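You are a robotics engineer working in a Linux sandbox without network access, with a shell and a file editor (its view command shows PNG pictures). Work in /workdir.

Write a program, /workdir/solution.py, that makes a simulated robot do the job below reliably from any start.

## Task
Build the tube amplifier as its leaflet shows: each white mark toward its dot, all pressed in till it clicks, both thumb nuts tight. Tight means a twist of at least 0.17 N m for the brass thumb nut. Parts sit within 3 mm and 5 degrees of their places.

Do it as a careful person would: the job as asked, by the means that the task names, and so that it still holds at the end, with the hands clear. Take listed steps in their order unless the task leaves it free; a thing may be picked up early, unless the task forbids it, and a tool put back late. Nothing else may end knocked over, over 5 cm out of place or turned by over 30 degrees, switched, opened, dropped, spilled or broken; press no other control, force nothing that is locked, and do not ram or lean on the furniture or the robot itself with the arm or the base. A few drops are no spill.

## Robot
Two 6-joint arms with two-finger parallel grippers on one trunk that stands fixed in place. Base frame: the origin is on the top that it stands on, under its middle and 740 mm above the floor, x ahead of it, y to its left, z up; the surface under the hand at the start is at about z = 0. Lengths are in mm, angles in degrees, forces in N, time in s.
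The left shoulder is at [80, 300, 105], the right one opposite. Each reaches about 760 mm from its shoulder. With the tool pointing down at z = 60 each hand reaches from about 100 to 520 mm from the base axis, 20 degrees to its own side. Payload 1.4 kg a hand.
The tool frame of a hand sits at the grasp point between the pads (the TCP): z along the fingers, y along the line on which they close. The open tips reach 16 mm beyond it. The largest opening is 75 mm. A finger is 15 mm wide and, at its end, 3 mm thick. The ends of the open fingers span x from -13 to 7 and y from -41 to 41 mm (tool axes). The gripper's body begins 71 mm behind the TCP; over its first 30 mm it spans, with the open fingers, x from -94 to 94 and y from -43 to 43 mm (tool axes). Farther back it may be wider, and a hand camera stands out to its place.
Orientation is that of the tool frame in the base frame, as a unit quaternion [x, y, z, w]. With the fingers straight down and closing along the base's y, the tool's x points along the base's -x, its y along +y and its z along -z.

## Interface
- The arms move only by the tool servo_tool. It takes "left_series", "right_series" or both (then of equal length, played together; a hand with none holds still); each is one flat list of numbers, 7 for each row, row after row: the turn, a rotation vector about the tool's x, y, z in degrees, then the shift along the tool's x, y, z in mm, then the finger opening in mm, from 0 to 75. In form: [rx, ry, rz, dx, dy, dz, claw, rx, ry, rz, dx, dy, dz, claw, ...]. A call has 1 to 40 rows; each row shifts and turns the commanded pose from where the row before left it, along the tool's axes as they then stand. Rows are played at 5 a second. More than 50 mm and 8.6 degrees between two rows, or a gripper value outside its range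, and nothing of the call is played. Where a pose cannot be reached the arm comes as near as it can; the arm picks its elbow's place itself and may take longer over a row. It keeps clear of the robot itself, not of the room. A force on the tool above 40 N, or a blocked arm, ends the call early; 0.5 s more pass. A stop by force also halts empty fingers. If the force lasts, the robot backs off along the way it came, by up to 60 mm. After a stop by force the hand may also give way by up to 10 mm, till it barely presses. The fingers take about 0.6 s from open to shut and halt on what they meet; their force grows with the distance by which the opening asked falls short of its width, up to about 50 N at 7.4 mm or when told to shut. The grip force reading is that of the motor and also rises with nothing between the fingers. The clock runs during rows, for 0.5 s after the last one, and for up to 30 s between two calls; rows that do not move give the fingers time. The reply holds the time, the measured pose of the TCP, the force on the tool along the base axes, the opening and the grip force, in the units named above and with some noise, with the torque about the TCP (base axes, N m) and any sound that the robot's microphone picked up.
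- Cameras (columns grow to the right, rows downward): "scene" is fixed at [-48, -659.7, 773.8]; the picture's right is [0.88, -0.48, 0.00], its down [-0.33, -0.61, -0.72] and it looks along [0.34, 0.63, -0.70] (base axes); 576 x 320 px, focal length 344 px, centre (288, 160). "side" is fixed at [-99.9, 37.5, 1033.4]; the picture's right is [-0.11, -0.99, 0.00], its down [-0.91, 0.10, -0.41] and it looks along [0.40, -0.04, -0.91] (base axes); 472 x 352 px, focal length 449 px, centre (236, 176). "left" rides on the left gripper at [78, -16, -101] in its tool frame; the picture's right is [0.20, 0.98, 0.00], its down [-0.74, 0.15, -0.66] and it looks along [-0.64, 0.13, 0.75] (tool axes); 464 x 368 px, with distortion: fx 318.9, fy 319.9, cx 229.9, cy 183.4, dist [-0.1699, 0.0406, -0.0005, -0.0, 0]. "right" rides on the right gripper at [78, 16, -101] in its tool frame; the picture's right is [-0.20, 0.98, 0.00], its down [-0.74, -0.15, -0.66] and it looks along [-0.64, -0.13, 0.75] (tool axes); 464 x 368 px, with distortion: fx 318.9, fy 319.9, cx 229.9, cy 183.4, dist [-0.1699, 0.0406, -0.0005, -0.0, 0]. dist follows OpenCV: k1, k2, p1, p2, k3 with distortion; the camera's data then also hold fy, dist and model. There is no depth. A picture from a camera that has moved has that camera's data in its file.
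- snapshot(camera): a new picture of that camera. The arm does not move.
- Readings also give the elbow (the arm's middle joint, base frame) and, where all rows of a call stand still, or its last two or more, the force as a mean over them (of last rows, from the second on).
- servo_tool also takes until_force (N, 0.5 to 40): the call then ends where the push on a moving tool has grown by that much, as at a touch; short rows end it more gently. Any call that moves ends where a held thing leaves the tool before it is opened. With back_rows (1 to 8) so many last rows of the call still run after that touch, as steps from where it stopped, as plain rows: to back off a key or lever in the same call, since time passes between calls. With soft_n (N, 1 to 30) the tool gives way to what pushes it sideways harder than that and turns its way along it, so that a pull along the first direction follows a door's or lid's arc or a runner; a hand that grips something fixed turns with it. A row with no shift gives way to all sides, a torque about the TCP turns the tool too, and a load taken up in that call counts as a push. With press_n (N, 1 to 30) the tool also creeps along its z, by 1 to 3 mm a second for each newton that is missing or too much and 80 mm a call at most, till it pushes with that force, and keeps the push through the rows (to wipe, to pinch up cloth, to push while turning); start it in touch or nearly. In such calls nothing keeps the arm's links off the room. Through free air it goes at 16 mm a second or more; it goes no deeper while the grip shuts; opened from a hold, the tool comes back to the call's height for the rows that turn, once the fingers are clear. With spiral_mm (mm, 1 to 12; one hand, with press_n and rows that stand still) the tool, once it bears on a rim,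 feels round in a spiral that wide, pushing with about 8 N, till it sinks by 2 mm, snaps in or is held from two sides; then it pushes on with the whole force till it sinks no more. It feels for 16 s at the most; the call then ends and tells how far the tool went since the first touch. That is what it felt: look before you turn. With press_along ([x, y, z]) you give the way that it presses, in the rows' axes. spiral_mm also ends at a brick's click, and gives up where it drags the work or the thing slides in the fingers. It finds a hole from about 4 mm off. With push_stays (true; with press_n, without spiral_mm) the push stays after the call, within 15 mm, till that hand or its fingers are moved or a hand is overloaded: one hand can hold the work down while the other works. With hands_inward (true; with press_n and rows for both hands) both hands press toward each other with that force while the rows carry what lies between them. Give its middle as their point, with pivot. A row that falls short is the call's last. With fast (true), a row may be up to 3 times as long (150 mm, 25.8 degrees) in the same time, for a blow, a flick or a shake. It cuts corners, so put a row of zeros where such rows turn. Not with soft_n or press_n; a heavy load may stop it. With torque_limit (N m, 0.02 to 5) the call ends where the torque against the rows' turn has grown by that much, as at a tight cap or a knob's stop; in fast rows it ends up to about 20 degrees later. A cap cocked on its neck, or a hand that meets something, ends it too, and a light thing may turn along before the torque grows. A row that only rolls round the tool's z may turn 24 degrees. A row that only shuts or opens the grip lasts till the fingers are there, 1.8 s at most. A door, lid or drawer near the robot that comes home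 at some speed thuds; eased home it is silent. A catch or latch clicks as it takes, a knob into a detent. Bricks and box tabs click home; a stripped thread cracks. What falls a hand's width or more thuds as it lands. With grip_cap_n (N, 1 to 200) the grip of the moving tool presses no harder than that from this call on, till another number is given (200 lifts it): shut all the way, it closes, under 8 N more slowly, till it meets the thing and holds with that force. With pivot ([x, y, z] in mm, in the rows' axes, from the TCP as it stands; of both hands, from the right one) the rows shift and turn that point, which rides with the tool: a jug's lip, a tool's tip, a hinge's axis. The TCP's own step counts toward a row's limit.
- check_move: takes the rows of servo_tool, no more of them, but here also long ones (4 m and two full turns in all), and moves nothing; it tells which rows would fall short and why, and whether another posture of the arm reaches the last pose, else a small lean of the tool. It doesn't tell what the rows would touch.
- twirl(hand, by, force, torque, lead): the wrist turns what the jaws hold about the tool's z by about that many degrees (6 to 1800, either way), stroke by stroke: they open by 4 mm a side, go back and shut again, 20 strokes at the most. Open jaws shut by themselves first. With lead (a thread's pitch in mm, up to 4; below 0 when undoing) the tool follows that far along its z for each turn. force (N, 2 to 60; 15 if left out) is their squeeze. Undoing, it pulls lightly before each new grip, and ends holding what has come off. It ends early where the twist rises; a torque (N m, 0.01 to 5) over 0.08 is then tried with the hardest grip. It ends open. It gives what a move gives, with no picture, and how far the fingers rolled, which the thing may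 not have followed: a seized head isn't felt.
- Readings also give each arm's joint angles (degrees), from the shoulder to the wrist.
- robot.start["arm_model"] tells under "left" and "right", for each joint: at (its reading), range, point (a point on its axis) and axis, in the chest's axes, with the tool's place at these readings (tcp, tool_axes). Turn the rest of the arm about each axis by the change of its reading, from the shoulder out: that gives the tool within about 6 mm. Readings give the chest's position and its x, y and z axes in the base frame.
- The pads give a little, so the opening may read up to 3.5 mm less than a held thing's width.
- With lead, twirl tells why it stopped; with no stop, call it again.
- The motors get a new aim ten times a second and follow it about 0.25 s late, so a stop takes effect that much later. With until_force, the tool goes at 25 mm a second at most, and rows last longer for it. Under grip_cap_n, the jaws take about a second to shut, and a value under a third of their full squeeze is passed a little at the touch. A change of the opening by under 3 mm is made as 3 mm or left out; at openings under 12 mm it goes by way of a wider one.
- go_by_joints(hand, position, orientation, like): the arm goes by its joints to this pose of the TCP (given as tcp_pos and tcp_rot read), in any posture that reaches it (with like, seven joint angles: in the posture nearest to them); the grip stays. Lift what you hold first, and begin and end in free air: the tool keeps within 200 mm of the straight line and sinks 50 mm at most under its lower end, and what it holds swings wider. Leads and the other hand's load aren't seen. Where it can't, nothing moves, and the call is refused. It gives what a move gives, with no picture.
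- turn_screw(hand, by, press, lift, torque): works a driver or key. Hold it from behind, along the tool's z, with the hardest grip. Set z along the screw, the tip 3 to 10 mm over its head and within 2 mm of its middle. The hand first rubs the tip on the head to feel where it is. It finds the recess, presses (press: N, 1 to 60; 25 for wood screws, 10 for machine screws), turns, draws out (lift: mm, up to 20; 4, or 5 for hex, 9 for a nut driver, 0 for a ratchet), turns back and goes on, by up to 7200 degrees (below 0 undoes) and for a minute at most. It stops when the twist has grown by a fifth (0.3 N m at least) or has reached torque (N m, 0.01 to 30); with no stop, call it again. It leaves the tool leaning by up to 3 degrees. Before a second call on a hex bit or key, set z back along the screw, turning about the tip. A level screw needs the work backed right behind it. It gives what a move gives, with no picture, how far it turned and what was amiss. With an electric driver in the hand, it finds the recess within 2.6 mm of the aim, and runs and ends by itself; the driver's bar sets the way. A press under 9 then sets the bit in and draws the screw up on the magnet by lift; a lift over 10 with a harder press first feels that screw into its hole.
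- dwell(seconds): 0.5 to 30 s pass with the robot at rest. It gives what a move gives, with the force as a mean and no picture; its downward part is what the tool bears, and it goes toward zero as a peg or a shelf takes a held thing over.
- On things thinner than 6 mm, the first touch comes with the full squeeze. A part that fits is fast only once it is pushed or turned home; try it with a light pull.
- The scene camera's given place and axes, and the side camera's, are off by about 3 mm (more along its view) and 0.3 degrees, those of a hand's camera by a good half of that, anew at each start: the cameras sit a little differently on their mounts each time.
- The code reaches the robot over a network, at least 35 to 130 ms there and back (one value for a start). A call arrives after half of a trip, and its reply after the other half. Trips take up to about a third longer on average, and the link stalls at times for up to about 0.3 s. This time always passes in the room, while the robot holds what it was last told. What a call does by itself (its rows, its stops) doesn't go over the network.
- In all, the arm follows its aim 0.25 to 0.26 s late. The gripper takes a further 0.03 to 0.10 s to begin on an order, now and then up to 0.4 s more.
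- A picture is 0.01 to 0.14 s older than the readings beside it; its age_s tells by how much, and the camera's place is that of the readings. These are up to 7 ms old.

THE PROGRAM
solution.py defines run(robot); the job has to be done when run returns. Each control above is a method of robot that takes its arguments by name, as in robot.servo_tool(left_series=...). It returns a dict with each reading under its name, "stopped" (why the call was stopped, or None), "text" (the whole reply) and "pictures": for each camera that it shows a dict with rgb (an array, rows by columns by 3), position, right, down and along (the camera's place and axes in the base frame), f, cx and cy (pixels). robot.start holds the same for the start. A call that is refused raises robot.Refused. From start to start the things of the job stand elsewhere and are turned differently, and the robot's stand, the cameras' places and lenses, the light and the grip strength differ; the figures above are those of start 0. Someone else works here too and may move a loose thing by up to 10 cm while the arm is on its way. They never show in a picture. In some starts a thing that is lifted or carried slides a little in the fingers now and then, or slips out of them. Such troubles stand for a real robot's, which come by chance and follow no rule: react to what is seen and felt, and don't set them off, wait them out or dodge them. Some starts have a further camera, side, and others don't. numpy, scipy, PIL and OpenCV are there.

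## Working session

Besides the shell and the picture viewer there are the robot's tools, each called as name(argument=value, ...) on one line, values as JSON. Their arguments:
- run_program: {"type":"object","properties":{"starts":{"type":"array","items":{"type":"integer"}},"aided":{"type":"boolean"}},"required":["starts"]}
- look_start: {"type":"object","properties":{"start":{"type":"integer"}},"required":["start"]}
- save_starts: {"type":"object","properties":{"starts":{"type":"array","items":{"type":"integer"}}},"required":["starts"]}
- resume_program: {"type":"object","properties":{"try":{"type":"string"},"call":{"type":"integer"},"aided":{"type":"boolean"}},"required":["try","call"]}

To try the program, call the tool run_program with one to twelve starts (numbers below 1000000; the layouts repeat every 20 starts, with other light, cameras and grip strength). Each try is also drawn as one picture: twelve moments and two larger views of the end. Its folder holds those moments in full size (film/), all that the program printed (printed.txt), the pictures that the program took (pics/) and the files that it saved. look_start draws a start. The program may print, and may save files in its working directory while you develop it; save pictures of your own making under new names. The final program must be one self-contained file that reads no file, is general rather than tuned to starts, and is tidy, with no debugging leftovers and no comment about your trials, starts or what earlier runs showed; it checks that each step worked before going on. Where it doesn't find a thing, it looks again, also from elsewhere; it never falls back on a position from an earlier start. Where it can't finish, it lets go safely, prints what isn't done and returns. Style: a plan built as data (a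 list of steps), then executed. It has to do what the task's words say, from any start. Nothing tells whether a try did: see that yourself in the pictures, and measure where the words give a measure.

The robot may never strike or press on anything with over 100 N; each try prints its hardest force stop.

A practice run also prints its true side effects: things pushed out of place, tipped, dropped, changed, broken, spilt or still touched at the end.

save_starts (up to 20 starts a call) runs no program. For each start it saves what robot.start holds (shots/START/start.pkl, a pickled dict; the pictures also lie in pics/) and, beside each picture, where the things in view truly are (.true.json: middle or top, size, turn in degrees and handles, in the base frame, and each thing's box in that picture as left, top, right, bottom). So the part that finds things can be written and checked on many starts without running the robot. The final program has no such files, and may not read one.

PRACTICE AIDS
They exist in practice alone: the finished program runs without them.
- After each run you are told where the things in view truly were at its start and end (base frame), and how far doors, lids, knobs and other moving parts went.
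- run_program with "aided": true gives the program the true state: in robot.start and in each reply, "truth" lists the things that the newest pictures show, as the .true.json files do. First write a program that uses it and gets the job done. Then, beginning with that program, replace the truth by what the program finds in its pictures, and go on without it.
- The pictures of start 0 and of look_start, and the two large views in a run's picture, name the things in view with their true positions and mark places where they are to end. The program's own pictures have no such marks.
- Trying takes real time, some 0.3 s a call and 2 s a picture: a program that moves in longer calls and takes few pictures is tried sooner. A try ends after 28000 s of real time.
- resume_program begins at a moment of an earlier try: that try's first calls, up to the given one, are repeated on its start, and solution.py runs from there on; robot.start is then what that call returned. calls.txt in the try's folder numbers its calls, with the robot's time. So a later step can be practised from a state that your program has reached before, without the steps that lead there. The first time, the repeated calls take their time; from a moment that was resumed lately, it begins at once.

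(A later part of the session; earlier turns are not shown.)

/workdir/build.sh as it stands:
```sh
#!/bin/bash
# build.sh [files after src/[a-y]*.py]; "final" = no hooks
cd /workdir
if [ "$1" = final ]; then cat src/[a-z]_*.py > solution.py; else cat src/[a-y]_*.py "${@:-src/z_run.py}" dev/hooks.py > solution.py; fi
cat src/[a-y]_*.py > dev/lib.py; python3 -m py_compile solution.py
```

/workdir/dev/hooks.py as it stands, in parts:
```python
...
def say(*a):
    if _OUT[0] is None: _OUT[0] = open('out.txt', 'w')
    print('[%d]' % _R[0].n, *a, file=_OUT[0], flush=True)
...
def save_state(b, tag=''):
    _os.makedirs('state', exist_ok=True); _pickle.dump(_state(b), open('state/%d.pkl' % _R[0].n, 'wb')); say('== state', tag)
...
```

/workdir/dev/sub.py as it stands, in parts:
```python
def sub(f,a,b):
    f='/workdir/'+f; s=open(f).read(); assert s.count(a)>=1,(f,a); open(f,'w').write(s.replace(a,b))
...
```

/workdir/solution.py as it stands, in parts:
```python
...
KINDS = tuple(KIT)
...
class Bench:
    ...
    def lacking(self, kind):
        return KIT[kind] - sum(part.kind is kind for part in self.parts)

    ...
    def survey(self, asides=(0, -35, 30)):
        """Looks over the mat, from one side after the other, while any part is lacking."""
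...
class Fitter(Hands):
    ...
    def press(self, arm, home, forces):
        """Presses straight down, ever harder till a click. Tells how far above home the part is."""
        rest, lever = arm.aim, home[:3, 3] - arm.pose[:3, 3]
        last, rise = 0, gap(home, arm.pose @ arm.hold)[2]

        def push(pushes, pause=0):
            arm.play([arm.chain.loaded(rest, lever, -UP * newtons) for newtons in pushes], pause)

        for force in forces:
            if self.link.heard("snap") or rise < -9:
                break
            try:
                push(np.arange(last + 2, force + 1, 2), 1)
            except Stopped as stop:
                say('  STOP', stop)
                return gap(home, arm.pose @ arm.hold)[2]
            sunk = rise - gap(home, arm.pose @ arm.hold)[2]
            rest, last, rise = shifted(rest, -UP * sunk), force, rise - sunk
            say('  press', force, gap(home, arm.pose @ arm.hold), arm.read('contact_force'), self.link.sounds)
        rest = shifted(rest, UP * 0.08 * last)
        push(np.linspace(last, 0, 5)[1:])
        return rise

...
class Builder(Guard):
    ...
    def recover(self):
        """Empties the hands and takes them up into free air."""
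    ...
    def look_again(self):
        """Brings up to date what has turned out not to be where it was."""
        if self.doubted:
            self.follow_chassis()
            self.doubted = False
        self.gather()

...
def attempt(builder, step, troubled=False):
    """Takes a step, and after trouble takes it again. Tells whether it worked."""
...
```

```bash
cd /workdir; cat src/i_guard.py src/j_nuts.py src/z_run.py
```

```text
# ---------------------------------------------------------------- the guard bar

def stud_outline(eye):
    """The edges of a post, from the top of its stud."""
    axis, shoulder = np.zeros(2), POST_Z - STUD_Z
    return np.vstack([flanks(eye, axis, POST_R, -45, shoulder - 2, 2.0),
                      near_rim(eye, UP * shoulder, POST_R, 130, 1.5),
                      flanks(eye, axis, STUD_R - 0.1, shoulder + 1, -2, 1.2),
                      far_rim(eye, np.zeros(3), STUD_R - 0.9, 80, 0.8)])


def end_outline(eye, side):
    """The edges of one end of the bar, from the hole at that end."""
    hole, half = POSTS[0][1], BAR.radius
    shape, tip = BAR.body(eye, 2.0), side * (BAR.length - hole)
    shapes = [shape[shape[:, 1] * side > 20] - [0, side * hole, 0, 0, 0, 0]]
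    if (eye[1] - tip) * side > 10:
        shapes.append(stroke((-half, tip, 0.2), (half, tip, 0.2), 2.0))
    if eye[0] < -half - 10:
        shapes.append(stroke((-half, tip, 0.2), (-half, -side * 60, 0.2), 5.0))
    return np.vstack(shapes)


def end_of(arm):
    """The frame of the bar's hole on an arm's side, and of the post for it."""
    return frame((0, arm.side * POSTS[0][1], 0))


def sight_end(arm, view, end, spread, pillars=()):
    """The frame of the bar's hole on an arm's side as its view has it, near a known one; or None."""
    fit = max((fit_outline(view, end @ frame((x, y, 0)), lambda eye: end_outline(eye, arm.side),
                           spread, (12, 8, 5, 3, 2), pillars, prior=end)
               for x, y in ((0, 0), (4, 4), (4, -4), (-4, 4), (-4, -4))), key=lambda fit: fit.count)
    say('  end', arm.name, view.n, fit.count, round(fit.support, 2), gap(end, fit.pose))
    return fit.pose if fit.support > 0.55 and fit.count > 30 else None


def sight_stud(view, post, pillars):
    """A post's pose at its shoulder as a view has it, near a known one; or None."""
    stud = post @ frame(UP * (STUD_Z - POST_Z))
    fit = max((fit_outline(view, shifted(stud, aside * view.pose[:3, 0]), stud_outline,
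                           [2, 2, 0.7, 0.2, 0.2, 0.1], (8, 5, 3, 2), pillars, prior=stud)
               for aside in (0, 2.5, -2.5, 5, -5)), key=lambda fit: fit.count)
    say('  post', view.hand, view.n, fit.count, round(fit.support, 2), gap(stud, fit.pose))
    return fit.pose @ frame(UP * (POST_Z - STUD_Z)) if fit.support > 0.6 else None


class Guard(Fitter):
    """Lays the guard bar on its posts, with a hand at each end."""

    def together(self, goals, step=12.0):
        """Takes hands to true poses at once."""
        moves = {arm: (arm.aim, arm.as_read(goal)) for arm, goal in goals.items()}
        count = max(len(between(*move, step, 4.0)) for move in moves.values())
        self.link.play({arm: [nudged(start, gap(start, end) * (i + 1) / count) for i in range(count)]
                        for arm, (start, end) in moves.items()}, 1)

    def nudge_bar(self, steps, rest=0):
        """Commands the bar through steps about its middle, each from where it is now."""
        middle = frame(np.mean([(arm.pose @ arm.hold)[:3, 3] for arm in self.arms.values()], 0))
        self.link.play({arm: [nudged(middle, step) @ inverse(middle) @ arm.aim for step in steps]
                        for arm in self.arms.values()}, rest)

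    def bar_misses(self, homes):
        """How far each hole lies from its home."""
        return np.array([gap(home, arm.pose @ arm.hold @ end_of(arm)) for arm, home in homes.items()])

    def bar_step(self, misses):
        """The step about the bar's middle that makes up for the misses of its two holes."""
        along, (left, right) = self.chassis[:3, 1], misses[:, :3]
        swing = np.degrees(np.cross(along, left - right) / (2 * POSTS[0][1]))
        return -np.r_[(left + right) / 2, swing + along * (misses[:, 3:].mean(0) @ along)]

    def bar_grasp(self, arm, bar):
        """A hand's pose in the frame of the bar's hole, with which it also gets to the post."""
        end, post = bar.pose @ end_of(arm), self.on_chassis(0, 0, POST_Z) @ end_of(arm)
        lift = 8.5 if bar.place[2] < BAR.stands - 6 else 0.0
        for inward, lean in itertools.product((47, 35, 60), (30, 34, 26, 38, 22)):
            grasp = frame((0, -inward * arm.side, lift)) @ grasp_of(BAR, -90 * arm.side, lean)
            if all(arm.chain.reaches(shifted(pose, UP * rise) @ grasp, 1.5)
                   for pose, rise in ((end, 0), (end, 40), (post, 19))):
                return grasp
        raise Trouble("the %s hand can't take the guard bar" % arm.name)

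    def pick_bar(self, bar):
        if abs(wrap(yaw_of(bar.pose) - yaw_of(self.chassis))) > 90:
            bar.pose = bar.pose @ upright((0, 0, 0), 180)
        ends = {arm: bar.pose @ end_of(arm) for arm in self.arms.values()}
        grasps = {arm: self.bar_grasp(arm, bar) @ frame((0, -arm.middle, 0)) for arm in ends}

        def over(arm, rise):
            return upright(ends[arm][:3, 3] + UP * rise, yaw_of(ends[arm])) @ grasps[arm]

        for arm in ends:
            arm.claw = 62.0
            self.travel(arm, over(arm, 40))
        for rise in (18, 0):
            for arm in ends:
                ends[arm] = sight_end(arm, arm.look(), ends[arm], [3, 3, 3, 1.2, 1.2, 1.2])
                if ends[arm] is None:
                    self.miss(bar)
                    raise Trouble("the guard bar is not where it was")
            self.together({arm: over(arm, rise) for arm in ends}, 8.0)
        for arm in ends:
            arm.settle(over(arm, 0), 1.0, 3)
        self.grip_bar(ends, 0.0)
        if any(abs(arm.opening - BAR.width) > 3 for arm in ends):
            raise Trouble("the fingers missed the guard bar")
        for arm, end in ends.items():
            arm.part, arm.hold = bar, inverse(arm.pose) @ end @ inverse(end_of(arm))
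        self.nudge_bar([np.r_[0, 0, rise, 0, 0, 0] for rise in range(5, 41, 5)])
        self.sight_bar()

    def grip_bar(self, arms, opening):
        for arm in arms:
            arm.claw = opening
        self.link.play({arm: [] for arm in arms}, 4)

    def sight_bar(self):
        """Brings the bar's pose in both hands up to date, and gives their views."""
        views = {}
        for arm in self.arms.values():
            view = views[arm] = arm.look()
            end = sight_end(arm, view, view.tool @ arm.hold @ end_of(arm), [2, 2, 2, 0.8, 0.8, 0.8])
            if end is None or abs(arm.opening - BAR.width) > 3:
                raise Trouble("the guard bar is not as it was in the %s hand" % arm.name)
            arm.hold = inverse(view.tool) @ end @ inverse(end_of(arm))
        return views

    def sight_posts(self, homes):
        """Brings up to date where the bar's holes belong."""
        for arm, view in self.sight_bar().items():
            x, y, z = (view.tool @ arm.hold @ end_of(arm))[:3, 3]
            post = sight_stud(view, homes[arm], [(x, y, BAR.radius - 1, z, z + BAR.height)])
            homes[arm] = homes[arm] if post is None else post

    def bar_to(self, homes, offset, step=12.0):
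        self.together({arm: home @ frame(offset) @ inverse(arm.hold @ end_of(arm))
                       for arm, home in homes.items()}, step)

    def settle_bar(self, homes, rise, within=0.7, tries=4):
        for _ in range(tries):
            misses = self.bar_misses(homes) - [0, 0, rise, 0, 0, 0]
            say('  misses', misses.ravel())
            if np.abs(misses[:, :3]).max() < within:
                break
            self.nudge_bar([0.7 * self.bar_step(misses)])

    def lower_bar(self, homes):
        """Lets the bar down in small steps, its holes over their homes. Tells if it got there."""
        for asked in np.arange(13, -4, -2.0):
            misses = self.bar_misses(homes)
            if misses[:, 2].max() > asked + 8:
                break
            self.nudge_bar([self.bar_step(misses * [0.6, 0.6, 0, 0, 0, 0] + [0, 0, 2, 0, 0, 0])])
            say('  down', asked, self.bar_misses(homes).ravel(), *[arm.read('contact_force') for arm in homes])
        self.sight_bar()
        return self.bar_misses(homes)[:, 2].max() < 3

    def leave_bar(self, arms):
        self.grip_bar(arms, 60.0)
        for arm in arms:
            arm.part = arm.hold = None
        self.together({arm: shifted(arm.pose, UP * 25) for arm in arms}, 8.0)

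    def put_bar_back(self, bar, arms):
        """Lays the bar where it was taken from, with the hands that still hold it."""
        x, _, z = self.from_chassis((arms[0].pose @ arms[0].hold)[:3, 3])
        homes = {arm: bar.pose @ end_of(arm) for arm in arms}
        if x > -110 and z > 40:
            for ahead in (x, -100):
                self.bar_to({arm: self.on_chassis(0, 0, POST_Z) @ end_of(arm) for arm in arms},
                            (ahead, 0, 22), 8.0)
            self.bar_to(homes, (0, 0, 124))
        for rise, step in ((15, 10.0), (-1, 3.0)):
            self.bar_to(homes, (0, 0, rise), step)
        self.leave_bar(arms)

    def lay_bar(self, bar):
        self.pick_bar(bar)
        save_state(self, 'bar picked')
        homes = {arm: self.on_chassis(0, 0, POST_Z) @ end_of(arm) for arm in self.arms.values()}
        self.nudge_bar([np.r_[0, 0, rise, 0, 0, 0] for rise in range(12, 85, 12)])
        self.bar_to(homes, (-100, 0, 24))
        self.sight_bar()
        self.bar_to(homes, (-37, 0, 19))
        self.sight_posts(homes)
        self.bar_to(homes, (0, 0, 19), 6.0)
        for x, y in ((0, 0), (0, 0), (0, 1.5), (0, -1.5), (1.5, 0), (-1.5, 0), (0, 3), (0, -3)):
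            self.sight_posts(homes)
            targets = {arm: home @ frame((x, y, 0)) for arm, home in homes.items()}
            self.settle_bar(targets, 15)
            if self.lower_bar(targets):
                bar.pose, bar.fitted = self.on_chassis(0, 0, POST_Z), True
                self.leave_bar(list(homes))
                return
            back_up = self.bar_step(self.bar_misses(homes) - [0, 0, 20, 0, 0, 0])
            self.nudge_bar([back_up * share for share in (0.25, 0.5, 0.75, 1.0)], 1)
        raise Trouble("the guard bar does not go on its posts")

    def fit_bar(self, slot):
        """Lays the bar on its posts, and looks whether both its ends lie there."""
        if not self.part_in(slot):
            self.lay_bar(self.parts_for(slot)[0])
        for arm in self.arms.values():
            post = self.on_chassis(0, 0, POST_Z) @ end_of(arm)
            views = itertools.chain([arm.look()], self.looks(arm, [post[:3, 3]]))
            ends = (sight_end(arm, view, post, [3, 3, 3, 0.8, 0.8, 0.8]) for view in views)
            if not any(end is not None and abs(gap(post, end)[2]) < 6 for end in ends):
                raise Trouble("the guard bar does not lie on its %s post" % arm.name)


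# ---------------------------------------------------------------- the thumb nuts

# The twists in N m at which a stroke ends, and to which a nut is then wound: 0.17 and a margin.
SNUG, TIGHT = 0.26, 0.31


def sweep(arm, hand):
    """The longest run of yaws, clockwise, for which an arm reaches the pose hand(yaw)."""
    runs = itertools.groupby(range(150, -151, -5), lambda yaw: arm.chain.reaches(hand(yaw), 3.0))
    return max((list(run) for reached, run in runs if reached), key=len, default=[])


def turning_lean(arm, nut):
    """The least lean with which a hand can swing well round a nut at this pose."""
    return max(range(28, 45, 4),
               key=lambda lean: min(21, len(sweep(arm, lambda yaw: nut @ grasp_of(NUT, yaw, lean)))))


def swing(arm, hand, yaws, **options):
    """Swings the hand round the nut, keeping what its aim is off the first pose."""
    off = gap(arm.as_read(hand(yaws[0])), arm.aim)
    steps = np.linspace(yaws[0], yaws[-1], int(abs(yaws[0] - yaws[-1]) / 8.2) + 2)
    arm.play([nudged(arm.as_read(hand(yaw)), off) for yaw in steps[1:]], **options)


def wind(arm, hand, yaws, twist):
    """Turns the gripped nut slowly till it resists with this twist. Tells whether it did."""
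    twists = [0.0]
    for yaw in np.arange(yaws[0], yaws[-1], -2.5):
        swing(arm, hand, [yaw, yaw - 2.5], rest=3)
        twists.append(arm.read("wrist_torque")[2])
        if np.mean(twists[-2:]) >= twist or len(twists) > 24 and max(twists) < 0.6 * twist:
            break
    say('  wound', round(twist, 2), np.array(twists) * 100)
    return np.mean(twists[-2:]) >= twist


class Builder(Guard):
    """Screws the thumb nuts on, and gets out of trouble.

    The wrist can't stand over a post, so it swings round it.
    """

    def start_nut(self, arm, slot):
        """Sets the held nut on its stud and turns it, till a light pull shows that it has caught."""
        def hand(yaw, rise):
            spin = yaw - yaw_of(inverse(arm.hold))
            return post @ upright((x, y, BAR.height + rise), spin) @ inverse(arm.hold)

        post, x, y = self.on_chassis(*slot.place, POST_Z), 0, 0
        yaws = sweep(arm, lambda yaw: hand(yaw, 16))
        if len(yaws) < 8:
            raise Trouble("the %s hand has no room to turn the nut" % arm.name)
        self.travel(arm, hand(yaws[3], 25))
        for x, y, _ in TRIES:
            for rise in (16, 10):
                view = arm.look()
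                self.sight_held(arm, view)
                end = sight_end(arm, view, post, [3, 3, 1, 0.3, 0.3, 0.5],
                                [Part(NUT, view.tool @ arm.hold).pillar])
                post = post if end is None else upright(end[:3, 3], yaw_of(post))
                arm.move(hand(yaws[0], rise), step=6)
                arm.settle(hand(yaws[0], rise), 1.0, 3)
            self.lower(arm, hand(yaws[0], 0) @ arm.hold, 5.0)
            swing(arm, lambda yaw: hand(yaw, 6), yaws)
            if not arm.gives():
                arm.nudge(UP * -9, step=4)
                return
            arm.move(hand(yaws[-1], 16), step=4)
            swing(arm, lambda yaw: hand(yaw, 16), yaws[::-1])
        raise Trouble("the %s does not catch" % slot)

    def tighten(self, arm, nut, slot):
        """Turns a nut that has caught, stroke by stroke, till it is down and tight."""
        def hand(yaw):
            grasp = grasp_of(NUT, yaw, lean) @ frame((0, -arm.middle, 0))
            return upright(nut.place, yaw_of(self.chassis)) @ grasp

        lean = turning_lean(arm, upright(nut.place, yaw_of(self.chassis)))
        yaws, frictions, snug = sweep(arm, hand), [0.05], False
        if len(yaws) < 8:
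            raise Trouble("the %s hand has no room to turn the nut" % arm.name)
        if np.linalg.norm(gap(arm.pose, hand(yaws[0]))[:3]) > 22:
            arm.claw = NUT.width + 16
            self.travel(arm, shifted(hand(yaws[len(yaws) // 2]), UP * 22))
            self.sight_part(arm.look(), nut, 8)
        for count in range(int(4000 / (yaws[0] - yaws[-1])) + 10):
            arm.fingers(NUT.width + 16, 2)
            now = yaw_of(arm.pose) - yaw_of(self.chassis)
            back = np.linspace(now, yaws[0], int(abs(now - yaws[0]) / 7.5) + 2)
            arm.move(*map(hand, back), swing=8.3, rest=1)
            if count % 3 == 0 or snug:
                self.sight_part(arm.look(), nut, 5)
                say('  nut', count, gap(self.on_chassis(*slot.place, slot.seat), nut.pose)[:3], nut_truth(nut.place))
            arm.settle(hand(yaws[0]), 2.0, 2)
            arm.fingers(0, 3)
            if abs(arm.opening - NUT.width) > 3:
                if not self.sight_part(arm.look(), nut, 8):
                    self.miss(nut)
                raise Trouble("the fingers missed the %s" % slot)
            if snug:
                if wind(arm, hand, yaws, TIGHT + max(0.0, np.median(frictions))):
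                    return
                snug = False
                continue
            try:
                swing(arm, hand, yaws, torque_limit=SNUG)
                frictions.append(arm.read("wrist_torque")[2])
            except Stopped:
                snug = True
                say('  stop', count, yaws[0] - yaw_of(arm.pose) + yaw_of(self.chassis))
        raise Trouble("the %s does not get tight" % slot)

    def fit_nut(self, slot):
        """Screws a nut on, and looks whether it has come down on the bar."""
        home = self.on_chassis(*slot.place, slot.seat)
        arm = self.arm_at(home[:3, 3])
        if not self.part_in(slot):
            nut = self.fetch(slot, 20, turning_lean(arm, shifted(home, UP * 16))).part
            self.start_nut(arm, slot)
            nut.pose, nut.fitted = upright((arm.pose @ arm.hold)[:3, 3]), True
            arm.part = arm.hold = None
            save_state(self, 'caught')
        nut = self.part_in(slot)
        self.tighten(arm, nut, slot)
        arm.fingers(NUT.width + 16, 2)
        self.draw_back(arm, 25)
        view, post = arm.look(), self.on_chassis(*slot.place, POST_Z)
        self.sight_part(view, nut, 5)
        end = sight_end(arm, view, post, [3, 3, 1, 0.3, 0.3, 0.5], [nut.pillar])
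        say('RESULT', slot, gap(home, nut.pose)[:3], gap(post if end is None else end, nut.pose)[:3] - UP * 5, nut_truth(nut.place))
        if gap(post if end is None else end, nut.pose)[2] > BAR.height + 3.5:
            raise Trouble("the %s has not come down on the bar" % slot)

    def release(self, arm):
        """Puts a held part back where it was; one that has gone into a slot stays there."""
        part, pose = arm.part, arm.pose @ arm.hold
        for slot in self.slots:
            home = self.on_chassis(*slot.place, slot.seat)
            miss = gap(home, pose)
            depth = slot.rim + slot.over + 10 - miss[2]
            if slot.kind is not part.kind or np.linalg.norm(miss[:2]) > 6 or depth < 0:
                continue
            if part.kind is NUT and not arm.gives():
                arm.nudge(UP * -9, step=4)
                home = arm.pose @ arm.hold
            elif part.kind is NUT or miss[2] > slot.rim - 4:
                self.draw_back(arm, depth)
                break
            part.fitted = True
            return self.let_go(arm, home)
        return self.set_down(arm, part.pose)

    def recover(self):
        """Empties the hands and takes them up into free air."""
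        self.shunned += [self.attempted] + [arm.pose for arm in self.arms.values()]
        for arm in self.arms.values():
            part = arm.part
            if part and abs(arm.opening - part.kind.width) > 3:
                pose, arm.part, arm.hold = arm.pose @ arm.hold, None, None
                if part in self.standing() and not part.fitted:
                    part.pose = pose
                    self.miss(part)
        for arm in self.arms.values():
            if not arm.part and clearance(carry(arm.pose, hand_and_load(arm)), self.blocks()) < 15:
                arm.fingers(max(arm.opening + 12, arm.claw))
                self.draw_back(arm, 35)
        holding = [arm for arm in self.arms.values() if arm.part]
        if holding and holding[0].part.kind is BAR and holding[0].part.fitted:
            self.leave_bar(holding)
        elif holding and holding[0].part.kind is BAR:
            self.put_bar_back(holding[0].part, holding)
        elif holding:
            self.release(holding[0])

    def look_again(self):
        """Brings up to date what has turned out not to be where it was."""
        if self.doubted:
            self.follow_chassis()
            self.doubted = False
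        self.gather()

    def withdraw(self):
        for arm in self.arms.values():
            self.park(arm)


# ---------------------------------------------------------------- the plan

@dataclass(frozen=True)
class Step:
    name: str
    action: Callable
    slot: Slot = None

    def take(self, builder):
        self.action(builder, *([self.slot] if self.slot else []))


def fitting(action, *slot, **more):
    slot = Slot(*slot, **more)
    return Step("fit the %s" % slot, action, slot)


# Getting ready, the leaflet's steps in their order, and clearing the hands.
PLAN = [
    Step("calibrate the arms", Builder.calibrate),
    Step("find the parts", Builder.survey),
    *(fitting(Builder.fit, TRANSFORMER, SOCKETS[i], SOCKET_Z, 14.4) for i in (0, 3)),
    *(fitting(Builder.fit, CAPACITOR, SOCKETS[i], SOCKET_Z, 14.4) for i in (2, 1)),
    fitting(Builder.fit, POWER_TUBE, SOCKETS[4], SOCKET_Z, 14.4),
    fitting(Builder.fit, RECTIFIER, SOCKETS[5], SOCKET_Z, 14.4),
    fitting(Builder.fit, POWER_TUBE, SOCKETS[6], SOCKET_Z, 14.4),
    *(fitting(Builder.fit, SMALL_TUBE, COLLARS[i], 0.0, 12.1, over=5) for i in (2, 0, 1)),
    *(fitting(Builder.fit, SHIELD, collar, FLANGE_Z, 12.1, over=36, clicks=False)
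      for collar in COLLARS),
    *(fitting(Builder.fit, KNOB, SHAFTS[i], 1.0, 14.3) for i in (1, 0)),
    fitting(Builder.fit_bar, BAR, (0, 0), POST_Z, STUD_Z - POST_Z, clicks=False),
    *(fitting(Builder.fit_nut, NUT, POSTS[i], POST_Z + BAR.height, 7.0, clicks=False)
      for i in (1, 0)),
    Step("take the hands clear", Builder.withdraw),
]
ATTEMPTS = 6


def attempt(builder, step, troubled=False):
    """Takes a step, and after trouble takes it again. Tells whether it worked."""
    for _ in range(ATTEMPTS):
        try:
            if troubled:
                builder.recover()
                builder.look_again()
            save_state(builder, step.name)
            step.take(builder)
            return True
        except Trouble as trouble:
            print("%s: %s" % (step.name, trouble))
            say('TROUBLE', step.name, trouble); on_trouble(builder)
            troubled = True
    return False


def run(robot):
    builder = Builder(robot, [step.slot for step in PLAN if step.slot])
    steps = list(PLAN)
    steps = steps[resumed(builder):]  # dev
    while steps and attempt(builder, steps[0]):
        steps.pop(0)
    if steps:
        builder.missed.clear()
        if attempt(builder, steps[-1], troubled=True):
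            steps.pop()
    for step in steps:
        print("not done:", step.name)
```

```bash
cd /workdir; cat dev/hooks.py; cat dev/dv.py; cat dev/feas.py dev/fall.py; cat dev/st.py
```

```text
# ---- development only
import pickle as _pickle, sys as _sys, time as _time, os as _os
np.set_printoptions(suppress=True, linewidth=220, precision=1)
_LOG = []; _JOINTS = []
_OUT = [None]; _R = [None]
def say(*a):
    if _OUT[0] is None: _OUT[0] = open('out.txt', 'w')
    print('[%d]' % _R[0].n, *a, file=_OUT[0], flush=True)
class _Robot:
    def __init__(s, r): s.r = r; s.start = r.start; s.Refused = r.Refused; s.n = 0; s.truth = r.start.get('truth'); s.calls = open('io.txt', 'w')
    def __getattr__(s, name):
        f = getattr(s.r, name)
        def call(**k):
            try: r = f(**k)
            except s.Refused as e: print('REFUSED', name, e, file=s.calls, flush=True); raise
            s.n += 1
            if r.get('truth'): s.truth = r['truth']
            hs = [h for h in HANDS if h + '_series' in k or k.get('hand') == h]
            extra = [l for l in r['text'].split('\n') if not l.startswith(('left_', 'right_', 'chest', 't:', 'taken', 'left joints', 'right joints'))]
            for h in hs if name != 'check_move' else []:
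                print(s.n, r['t'], name[:5], h, len(k.get(h + '_series', [])) // 7, {a: (np.round(np.array(b, float), 2).tolist()) for a, b in k.items() if 'series' not in a and a != 'hand'}, r[h + '_tcp_pos'], 'F', r[h + '_contact_force'], 'M', r[h + '_wrist_torque'], 'g', r[h + '_opening'], r[h + '_finger_force'], *extra, file=s.calls, flush=True)
            if not hs or name == 'check_move': print(s.n, name, k.get('camera', ''), *extra, file=s.calls, flush=True)
            return r
        return call
_look = Arm.look
def _look2(s):
    v = _look(s); v.n = _R[0].n
    b = _B[0]
    _LOG.append(dict(n=v.n, hand=v.hand, joints=v.joints, opening=v.opening, reading=v.reading, mount=v.mount, pose=v.pose.copy(), rgb=cv2.imencode('.png', v.rgb)[1], truth=_R[0].truth, notes=dict(chassis=b and b.chassis, hold=s.hold, held=s.part and s.part.kind.name, parts=b and [(p.kind.name, p.pose.copy(), p.fitted) for p in b.parts], where=_sys._getframe(1).f_code.co_name + '<' + _sys._getframe(2).f_code.co_name)))
    v.log = _LOG[-1]['notes']
    return v
Arm.look = _look2
_play = Link.play
def _play2(s, aims, rest=0, **o):
    try: _play(s, aims, rest, **o)
    finally:
        for a, poses in aims.items():
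            _JOINTS.append((_R[0].n, a.name, [p.copy() for p in poses], a.aim.copy(), a.joints, a.reading, a.part and a.part.kind.name, _sys._getframe(3).f_code.co_name))
Link.play = _play2
_B = [None]; _init = Bench.__init__
def _init2(s, r): _B[0] = s; _init(s, r)
Bench.__init__ = _init2
def _state(b):
    ix = lambda p: p and b.parts.index(p)
    return dict(bench={k: v for k, v in vars(b).items() if k not in ('link', 'arms', 'parts', 'missed', 'slots', 'racked')}, racked=[dict(vars(p), kind=p.kind.name) for p in b.racked], parts=[dict(vars(p), kind=p.kind.name) for p in b.parts],
                arms={h: dict(aim=a.aim, claw=a.claw, lens=a.lens, hold=a.hold, more=dict(taken=a.taken, middle=a.middle, misplaced=a.misplaced), part=ix(a.part), errors=a.chain.errors) for h, a in b.arms.items()})
def save_state(b, tag=''):
    _os.makedirs('state', exist_ok=True); _pickle.dump(_state(b), open('state/%d.pkl' % _R[0].n, 'wb')); say('== state', tag)
PLAN = globals().get("PLAN")
def resumed(b):
    if _R[0].start['t'] == 0: return 0
    run_, call = open('/workdir/dev/resume.txt').read().split()[:2]; load_state(b, run_, int(call))
    if any(a.part for a in b.arms.values()): b.recover()
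    first = next(i for i, s in enumerate(PLAN) if s.slot and not b.part_in(s.slot))
    return first - (first > 2 and PLAN[first - 1].slot.kind is NUT and 'again' in open('/workdir/dev/resume.txt').read())
def on_trouble(b):
    save_state(b, 'trouble'); _R[0].snapshot(camera='scene')
    for a in b.arms.values():
        if np.linalg.norm(a.pose[:3, 3] - a.rest) > 30: a.look()
def load_state(b, run, call):
    import glob
    S = _pickle.load(open(glob.glob('/workdir/runs/%s/state/%d.pkl' % ('%03d_*' % run if isinstance(run, int) else run, call))[0], 'rb')); _R[0].n = call
    K = {k.name: k for k in globals().values() if isinstance(k, Kind)}
    vars(b).update(S['bench']); b.parts = [Part(**{k: v for k, v in dict(p, kind=K[p['kind']]).items() if k in Part.__dataclass_fields__}) for p in S['parts']]
    if 'racked' not in S: S['racked'] = [p for p in _pickle.load(open(sorted(glob.glob('/workdir/runs/%s/state/*.pkl' % run), key=lambda f: int(f.split('/')[-1][:-4]))[0], 'rb'))['parts'] if K[p['kind']].racked]
    b.racked = [Part(**dict(p, kind=K[p['kind']])) for p in S['racked']]
    for h, a in b.arms.items():
        d = S['arms'][h]; vars(a).update(d.get('more', {})); a.aim, a.claw, a.lens, a.hold, a.chain.errors = d['aim'], d['claw'], d['lens'], d['hold'], d['errors']; a.part = None if d['part'] is None else b.parts[d['part']]
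        if 'misplaced' not in d['more']:
            n = np.array([78, -16 * a.side, -101]); e = a.lens[:3, 3] - n; a.chain.errors[15:18] += e; a.lens[:3, 3] = n; a.misplaced = e * [-1, 1, -1]
_run = run
def run(robot):
    t0 = _time.time(); r = _R[0] = _Robot(robot)
    if 'left' not in r.start.get('pictures', {}) or 'right' not in r.start['pictures']:
        r.start = dict(r.start, pictures=_pickle.load(open('/workdir/shots/8/start.pkl', 'rb'))['pictures'])
    try: _run(r)
    except Exception:
        import traceback; say('CRASH', traceback.format_exc())
    finally:
        _pickle.dump(_LOG, open('log.pkl', 'wb')); _pickle.dump(_JOINTS, open('joints.pkl', 'wb')); _pickle.dump(robot.start.get('truth'), open('truth0.pkl', 'wb')); say('real', round(_time.time() - t0), 'cpu', round(_time.process_time()))
def nut_truth(c):
    ts = [t for t in _R[0].truth or [] if 'nut' in t['name'] and np.linalg.norm(np.array(t['centre']) - c) < 30]
    return ts and (ts[0]['centre'], ts[0]['yaw'], ts[0]['foot_top_z'])
# forced faults, chosen by the start's number
_ST = int(_os.getcwd().split('start')[-1]) if 'start' in _os.getcwd() else -1
_DONE = set()
def _once(key):
    if key in _DONE: return
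    _DONE.add(key); raise Trouble('FORCED %s' % (key,))
if _ST // 1000 == 7:      # no hard press in the grip
    _press = Fitter.press
    def _press2(s, arm, home, forces): return _press(s, arm, home, (12,) if arm.part and forces[0] == 14 else forces)
    Fitter.press = _press2
if _ST // 1000 == 8:      # trouble with a part over its slot
    _lower = Hands.lower
    def _lower2(s, arm, home, *a):
        who = _sys._getframe(1).f_code.co_name
        if who == 'insert' and arm.part.kind is RECTIFIER and 'doubt' not in _DONE: s.doubted = True; _DONE.add('doubt')
        if who in ('insert', 'start_nut'): _once(arm.part.kind.name)
        return _lower(s, arm, home, *a)
    Hands.lower = _lower2
    _lb = Guard.lower_bar
    def _lb2(s, homes): _once('bar'); return _lb(s, homes)
    Guard.lower_bar = _lb2
if _ST // 1000 == 9:      # trouble with a part in its slot
    _ins = Fitter.insert
    def _ins2(s, arm, slot, home):
        r = _ins(s, arm, slot, home); _once(slot.kind.name); return r
    Fitter.insert = _ins2
    _sn = Builder.start_nut
    def _sn2(s, arm, slot): _sn(s, arm, slot); _once('nut')
    Builder.start_nut = _sn2
    _wind = wind
    def wind(*a): _once('wind'); return _wind(*a)
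    _pb = Guard.pick_bar
    def _pb2(s, bar):
        _pb(s, bar)
        if 'one' not in _DONE: s.arms['left'].fingers(60, 4); _once('one')
    Guard.pick_bar = _pb2
import pickle, glob, sys, time
from lib import *
import lib; lib.say=lambda *a:None
np.set_printoptions(suppress=True,linewidth=220,precision=2)
PIC=dict(f=318.9,fy=319.9,cx=229.9,cy=183.4,dist=[-0.1699,0.0406,-0.0005,0,0],right=[1,0,0],down=[0,1,0],along=[0,0,1],position=[0,0,0])
def rundir(n): return sorted(glob.glob('/workdir/runs/%03d_start%s'%(n if isinstance(n,tuple) else (int(n),'*'))))[0]
def pk(n,f): return pickle.load(open(rundir(n)+'/'+f+'.pkl','rb'))
def mkview(l):
    v=View(dict(PIC,rgb=l['rgb'] if l['rgb'].ndim==3 else cv2.imdecode(l['rgb'],1)))
    for k in('n','hand','joints','opening','reading','mount','pose','truth','notes'): setattr(v,k,l[k])
    return v
def load(n): return {l['n']:mkview(l) for l in pickle.load(open(rundir(n)+'/log.pkl','rb'))}
def big(v,s=2): return cv2.resize(np.ascontiguousarray(v.rgb[::-1,::-1,::-1]),None,fx=s,fy=s,interpolation=cv2.INTER_CUBIC)
def dots(im,px,col=(0,255,255),r=1):
    s=im.shape[1]/464
    for u in px: cv2.circle(im,(int(((463.5-u[0])*s-.5)*16),int(((367.5-u[1])*s-.5)*16)),int(16*r),col,-1,cv2.LINE_AA,4)
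    return im
def label(im,t): cv2.putText(im,str(t),(3,14),0,.5,(0,255,255),1); return im
def sheet(ims,cols,out='/workdir/v/a.png'):
    H=max(i.shape[0] for i in ims); W=max(i.shape[1] for i in ims)
    ims=[cv2.copyMakeBorder(i,0,H-i.shape[0],0,W-i.shape[1],0) for i in ims]
    while len(ims)%cols: ims.append(ims[0]*0)
    cv2.imwrite(out,np.vstack([np.hstack(ims[r:r+cols]) for r in range(0,len(ims),cols)]))
class FakeRobot:
    Refused=KeyError
    def __init__(s,n=0): s.start=pickle.load(open(f'/workdir/shots/{n}/start.pkl','rb'))
def shape_fit(items, outline, p0, free=None, reaches=(4,3,2,1.5,1.5), pose_spread=None, prior=None, verbose=True):
    """items: list of [view, pose, group]; outline(p, eye) -> Nx6 in thing frame; p0 dict. pose_spread: 6 sigmas per group (None = fixed)."""
    from scipy.optimize import least_squares
    p=dict(p0); free=list(free or p0); groups=sorted({it[2] for it in items}) if pose_spread is not None else []
    x=np.r_[[p[k] for k in free],np.zeros(6*len(groups))]; x0=x.copy()
    def unpack(x): return dict(p,**dict(zip(free,x))),{g:x[len(free)+6*i:len(free)+6*i+6] for i,g in enumerate(groups)}
    def shape(q,d,it):
        P=nudged(it[1],d[it[2]]) if groups else it[1]
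        s=outline(q,carry(inverse(P),it[0].eye)); return carry(P,s[:,:3]),s[:,3:]@P[:3,:3].T
    for reach in reaches:
        q,d=unpack(x); obs=[]
        for it in items:
            v=it[0]; pts,tan=shape(q,d,it); seen=v.shows(v.pixels(pts))
            if len(it)>3: seen&=~hidden(v.eye,pts,it[3])
            f,nrm,st=v.edges(pts,tan,reach); obs.append((f,nrm,np.clip(st-.3,0,1)*seen,pts))
        def res(x,raw=False):
            q,d=unpack(x); out=[]
            for it,(f,nrm,w,p0_) in zip(items,obs):
                pts=shape(q,d,it)[0]
                if len(pts)!=len(f): pts=p0_
                m=((it[0].pixels(pts)-f)*nrm).sum(1); c=.25*reach; out.append(m if raw else np.sign(m)*c*np.sqrt(np.log1p((m/c)**2)*w))
            if raw: return out
            pr=[(x[i]-x0[i])/(prior or {}).get(k,5) for i,k in enumerate(free)]
            return np.concatenate(out+[np.array(pr)*.3]+[d[g]/pose_spread*.3 for g in groups])
        r=least_squares(res,x,x_scale='jac',max_nfev=12); x=r.x
    q,d=unpack(x); raw=res(x,True); good=[(abs(m)<1)&(o[2]>.2) for m,o in zip(raw,obs)]
    cov=np.linalg.pinv(r.jac.T@r.jac)*.09
    if verbose: print({k:(round(float(q[k]),2),round(float(np.sqrt(cov[i,i])),2)) for i,k in enumerate(free)},'rms %.2f'%np.sqrt(np.mean(np.concatenate([m[g] for m,g in zip(raw,good)])**2)),'good %.2f'%(sum(g.sum() for g in good)/sum(len(g) for g in good)))
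    return q,d,[shape(q,d,it)[0] for it in items],good
def crop(v,pts,good=None,size=300,pad=1.25,txt=None):
    px=v.pixels(pts); c=(px.min(0)+px.max(0))/2; h=max(12,(px.max(0)-px.min(0)).max()*pad/2); s=size/2/h
    M=np.array([[-s,0,size/2+s*c[0]],[0,-s,size/2+s*c[1]]]); im=cv2.warpAffine(np.ascontiguousarray(v.rgb[...,::-1]),M,(size,size),flags=cv2.INTER_CUBIC)
    for i,u in enumerate(px@M[:,:2].T+M[:,2]):
        if good is not False: cv2.circle(im,(int(u[0]*16),int(u[1]*16)),20,(0,255,0) if good is None or good[i] else (255,0,255),-1,cv2.LINE_AA,4)
    return label(im,v.n if txt is None else txt)
def N(c,r,n,mid=0,half=180):
    t=np.radians(mid+half*(2*(np.arange(n)+.5)/n-1)); x,y=np.cos(t),np.sin(t); return np.c_[c[0]+r*x,c[1]+r*y,c[2]+0*t,-y,x,0*t]
def NR(e,c,r,n,half=80): return N(c,r,n,bearing(e[:2]-np.array(c[:2])),half)
def FR(e,c,r,n,half=80): return N(c,r,n,bearing(e[:2]-np.array(c[:2]))+180,half)
def L(a,b,n):
    a,b=np.array(a,float),np.array(b,float); return np.c_[a+(b-a)*((np.arange(n)+.5)/n)[:,None],np.tile((b-a)/np.linalg.norm(b-a),(n,1))]
def FL(e,c,r,lo,hi,n):
    c=np.array(c[:2],float); t=e[:2]-c; h=np.degrees(np.arccos(min(1,r/np.linalg.norm(t)))); S=[np.r_[c,0]+turn(UP*(bearing(t)+s*h))[:,0]*r for s in(-1,1)]
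    return np.vstack([L(s+UP*lo,s+UP*hi,n) for s in S])
def chassis_views(run,ns=None,covered=()):
    V=load(run); C=pickle.load(open(rundir(run)+'/cal.pkl','rb'))[0]; out=[]
    for n,v in V.items():
        if ns and n not in ns: continue
        f=find_chassis(v) if n<28 else fit_outline(v,C,lambda e:chassis_outline(e,covered),[2,2,1.5,.4,.4,.5],(8,5,3,2),(),(DOTS,white_dots(v)))
        if f and f.count>50: out.append([v,f.pose,n])
    return out
NOM={TRANSFORMER:[(420,348,17),(420,-333,22)],CAPACITOR:[(420,273,3),(420,-408,8)],POWER_TUBE:[(420,198,-11),(420,-258,-6)],RECTIFIER:[(345,-258,27)],SMALL_TUBE:[(345,198,0),(345,273,0),(345,-333,0)],SHIELD:[(265,273,0),(265,198,0),(265,-333,0)],KNOB:[(265,348,-25),(265,-408,-20)],NUT:[(265,-258,0),(205,-258,0)]}
def nominal(C): return [Part(k,C@upright([x-357,y+30,k.stands[0]-61],w)) for k,l in NOM.items() for x,y,w in l]
def survey(st,run=19):
    V=load((run,st)); B=Bench(FakeRobot(st)); C,E=pk((run,st),'cal2'); B.chassis=C
    for h,a in B.arms.items(): a.chain.errors=E[h]
    for v in V.values(): B.arms[v.hand].place(v)
    return B,V
KN={k.name:k for k in KINDS}
def held_view(v,size=420,pad=1.5,draw=True):
    k=KN[v.notes['held']]; f=fit_held(v,k,v.notes['hold']); return crop(v,carry(f.pose,k.outline(carry(inverse(f.pose),v.eye))[:,:3]),None if draw else False,size,pad)
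def bench_at(v,st=2,_c={}):
    if st not in _c: _c[st]=Builder(FakeRobot(st),[])
    B=_c[st]; B.chassis=v.notes['chassis']; B.parts=[Part(KN[k],p,fitted=f) for k,p,f in v.notes['parts'] if k in KN]
    B.missed=[]
    for a in B.arms.values(): a.part=a.hold=None
    return B
def rel(v,slots):
    """held part and chassis from one picture -> offset of the part from its nearest slot"""
    B=bench_at(v); k=KN[v.notes['held']]; a=B.arms[v.hand]; a.part=Part(k,np.eye(4)); a.hold=v.notes['hold']
    f=fit_held(v,k,a.hold); S=B.sight_chassis(v); C=S@B.chassis
    s=min((s for s in slots if s.kind is k),key=lambda s:np.linalg.norm(carry(C,[*s.place,0])[:2]-f.place[:2]))
    return s,gap(upright([*s.place,s.seat]),inverse(C)@f.pose),gap(upright([*s.place,s.seat]),inverse(C)@v.tool@a.hold),f.merit,gap(B.chassis,C)
def inhand(v):
    return mkview(dict(n=v.n,hand=v.hand,joints=v.joints,opening=v.opening,reading=v.reading,mount=v.mount,pose=v.mount.copy(),truth=None,notes=v.notes,rgb=v.rgb))
def seen_chassis(v):
    B=bench_at(v)
    if v.notes['held'] in KN: a=B.arms[v.hand]; a.part=Part(KN[v.notes['held']],np.eye(4)); a.hold=v.notes['hold']
    return B,B.sight_chassis(v)@B.chassis

def seated(kind,z,VV,SLOTS,cap=30,far=330):
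    I=[]
    for v in VV:
        B=bench_at(v); C=None
        for s in SLOTS:
            if s.kind is not kind: continue
            P=B.chassis@upright([*s.place,z]); ps=[q for q in B.beneath(P) if q.fitted and q.kind is kind]
            if not ps: continue
            pil=B.pillars(ps[0])+([Part(KN[v.notes['held']],v.tool@v.notes['hold']).pillar] if v.notes['held'] else [])
            pts=carry(P,np.vstack([N((0,0,z_),kind.radius*.8,8) for z_ in(5,kind.height/2,kind.height)])[:,:3])
            if (v.shows(v.pixels(pts))&~hidden(v.eye,pts,pil)).mean()>.7 and np.linalg.norm(v.eye-P[:3,3])<far and abs(wrap(bearing(carry(inverse(P),v.eye))-180))<55:
                B,C=seen_chassis(v)
                if not np.allclose(C,B.chassis): I.append([v,C@upright([*s.place,z]),s.place,pil])
    return I[::max(1,len(I)//cap)]
def zoom(v,c,h=45,size=360,gain=1):
    u=v.pixels(c); s=size/2/h; M=np.array([[-s,0,size/2+s*u[0]],[0,-s,size/2+s*u[1]]]); im=cv2.warpAffine(np.ascontiguousarray(v.rgb[...,::-1]),M,(size,size),flags=cv2.INTER_CUBIC)
    return label((255*(im/255.)**(1/gain)).astype(np.uint8),v.n)
from dv import *
import os,sys
src=open('/workdir/src/z_run.py').read(); exec(src[:src.index('ATTEMPTS')])
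def state(st,step,run=39):
    d=rundir((run,st)); n=[l.split(']')[0][1:] for l in open(d+'/out.txt') if '== state' in l and step in l][0]; S=pk((run,st),'state/'+n)
    B=Builder(FakeRobot(st%20),[s.slot for s in PLAN if s.slot]); B.chassis=S['bench']['chassis']
    B.parts=[Part(**dict(p,kind=KN[p['kind']])) for p in S['parts']]; B.racked=[Part(**dict(p,kind=KN[p['kind']])) for p in S['racked']]
    for h,a in B.arms.items(): a.chain.errors=S['arms'][h]['errors']; a.lens=S['arms'][h]['lens']
    return B
from dv import *
TN={'output transformer':TRANSFORMER,'can capacitor':CAPACITOR,'red-based power tube':POWER_TUBE,'black-based rectifier tube':RECTIFIER,'small tube':SMALL_TUBE,'tube shield':SHIELD}
def late(st,run=41):
    V=load((run,st)); L=[v for v in V.values() if v.notes['where'].startswith('looks')]
    return [v for h in HANDS for v in [v for v in L if v.hand==h][-12:]]
def lying(v): return [(TN[t['name']],np.array(t['centre'])) for t in v.truth if t['name'] in TN and t['tilt']>20]
def show(v,p,size=230,txt=''):
    e=carry(inverse(p.pose),v.eye); s=p.kind.fallen.body(e)[:,:3]
    if p.kind.pins: s=np.vstack([s,p.kind.pin_edges(e)[::3,:3]])
    im=crop(v,carry(p.pose,s),None,size,1.5,txt); return im
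import sys,glob,re
for d in sorted(glob.glob('/workdir/runs/%03d_*'%int(sys.argv[1])),key=lambda d:int(d.split('start')[1])):
    L=open(d+'/out.txt').read().split('\n'); row=[]; notes=[]; last=None; tries=0
    for l in L:
        m=re.match(r'\[(\d+)\]\s+(.*)',l)
        if not m: 
            if l.strip() and len(sys.argv)>2: notes.append(l[:150])
            continue
        n,t=m.groups()
        if t.startswith('press'):
            last=t.split()[1]; tries+=last=='6'
        if t.startswith('RESULT'): row.append('%s%s%s'%(last,'' if 'snap' in t or 'shield' in t else '!','' if tries<2 else 'x%d'%tries)); tries=0
        if t.startswith(('TROUBLE','CRASH','SLID','STOP','NOTE')): notes.append('[%s] %s'%(n,t[:130]))
    print(d.split('/')[-1],' '.join(row)); print('\n'.join('     '+x for x in notes))
```

```bash
cd /workdir; cp -r src dev/src_ctx_1912
./p <<'E'
sub('g_bench','''    def survey(self, asides=(0, -35, 30)):
        """Looks over the mat, from one side after the other, while any part is lacking."""
        for aside in asides:
            if not any(map(self.lacking, KINDS)):
                break
            views = []
''','''    def survey(self):
        """Looks over the mat, from one side after the other, while any part is lacking."""
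        for _ in range(3):
            if not any(map(self.lacking, KINDS)):
                break
            aside, views = next(self.asides), []
''')
sub('g_bench','''        self.doubted = False

    def on_chassis''','''        self.doubted = False
        self.asides = itertools.cycle((0, -35, 30, -15, -55, 15, 50))

    def on_chassis''')
sub('g_bench','''            self.missed.pop()
            if not self.missed:
                self.survey()
''','''            self.missed.pop()
        self.survey()
''')
sub('z_run','''                builder.recover()
                builder.look_again()
''','''                builder.recover()
            if troubled and step.slot:
                builder.look_again()
''')
sub('z_run','''    if steps:
        builder.missed.clear()
        if attempt(builder, steps[-1], troubled=True):
            steps.pop()
''','''    if steps and attempt(builder, steps[-1], troubled=True):
        steps.pop()
''')
E
cat dev/sub.py; sed -i "s/'missed', 'slots', 'racked')}/'missed', 'slots', 'racked', 'asides')}/" dev/hooks.py
cat > dev/final.py <<'E'
import glob,re
out=[]
for f in sorted(glob.glob('/workdir/src/[a-z]_*.py')):
    for l in open(f):
        t=l.strip()
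        if t.startswith(('say(','save_state(')) or t.endswith('# dev'): continue
        out.append(l.replace('except Stopped as stop:','except Stopped:'))
open('/workdir/solution.py','w').write(''.join(out).rstrip('\n')+'\n')
E
sed -i 's#then cat src/\[a-z\]_\*.py > solution.py;#then python3 dev/final.py;#' build.sh; ./build.sh final; grep -n "say\|truth\|save_state" solution.py; wc solution.py; python3 -m pyflakes solution.py 2>&1 | head; ./build.sh; cat dev/plan1.py
```

```text
def sub(f,a,b):
    f='/workdir/'+f; s=open(f).read(); assert s.count(a)>=1,(f,a); open(f,'w').write(s.replace(a,b))
def cut(f,a,b,new):
    f='/workdir/'+f; s=open(f).read(); i=s.index(a); j=s.index(b,i) if b else len(s); open(f,'w').write(s[:i]+new+s[j:])
212:        """Whether the joints allow the pose, as read and in truth, and the hand clears its arm."""
  2348  13525 111092 solution.py
python3.13: No module named pyflakes
from dv import *
import sys,glob
st=int(sys.argv[1]); run='032_start%d'%st
f=sorted(glob.glob('/workdir/runs/%s/state/*.pkl'%run),key=lambda f:int(f.split('/')[-1][:-4]))[0]; S=pickle.load(open(f,'rb'))
src=open('/workdir/src/z_run.py').read(); exec(src[:src.index('ATTEMPTS')])
B=Builder(FakeRobot(st),[s.slot for s in PLAN if s.slot]); B.chassis=S['bench']['chassis']
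B.parts=[Part(**dict(p,kind=KN[p['kind']])) for p in S['parts']]; B.racked=[replace(p) for p in B.parts if p.kind.racked]
for h,a in B.arms.items(): a.chain.errors=S['arms'][h]['errors']; a.lens=S['arms'][h]['lens']
out=[]; t=time.time()
def pick(way): out.append('%s:%s %.0f y%d/%d l%d'%(way.part.kind.name[:5],way.arm.name[0],way.cost,round(yaw_of(way.part.pose@way.grasp)),round(yaw_of(way.goal@way.grasp)),round(lean_of(way.grasp)))); B.w=way
def set_down(arm,pose): B.w.part.pose=pose; out.append('-> %s'%B.from_chassis(pose[:3,3])[:2].round())
B.pick=pick; B.set_down=set_down
for s in B.slots:
    home=B.on_chassis(*s.place,s.seat)
    try:
        if s.kind is BAR:
            bar=B.loose(BAR)[0]
            if abs(wrap(yaw_of(bar.pose)-yaw_of(B.chassis)))>90: bar.pose=bar.pose@upright((0,0,0),180)
            out.append('bar %s'%[(round(abs(g[1,3])),round(lean_of(g))) for g in (B.bar_grasp(a,bar) for a in B.arms.values())]); bar.pose,bar.fitted=home,True; continue
        if s.kind is NUT:
            a=B.arm_at(home[:3,3]); l=turning_lean(a,shifted(home,UP*16)); w=B.fetch(s,20,l); y=sweep(a,lambda yaw:shifted(home,UP*16)@grasp_of(NUT,yaw,lean_of(w.grasp))); l2=turning_lean(a,shifted(home,UP*6)); y2=sweep(a,lambda yaw:shifted(home,UP*6)@grasp_of(NUT,yaw,l2)); out.append('(%d %d..%d | %d %d..%d)'%(l,y[0],y[-1],l2,y2[0],y2[-1]))
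        else: w=B.fetch(s,s.rim+s.over+12)
        w.part.pose,w.part.fitted=w.goal,True
    except Trouble as e: out.append('TROUBLE %s'%e); p=B.loose(s.kind)[0]; p.pose,p.fitted=home,True
print(st,round(time.time()-t),' | '.join(out))Traceback (most recent call last):
  File "<string>", line 1, in <module>
    from dv import *; from sub import *; exec(sys.stdin.read())
                                         ~~~~^^^^^^^^^^^^^^^^^^
  File "<string>", line 1, in <module>
    from dv import *; from sub import *; exec(sys.stdin.read())
    ...<11 lines>...
    
  File "/workdir/dev/sub.py", line 2, in sub
    f='/workdir/'+f; s=open(f).read(); assert s.count(a)>=1,(f,a); open(f,'w').write(s.replace(a,b))
                       ~~~~^^^
FileNotFoundError: [Errno 2] No such file or directory: '/workdir/g_bench'
```

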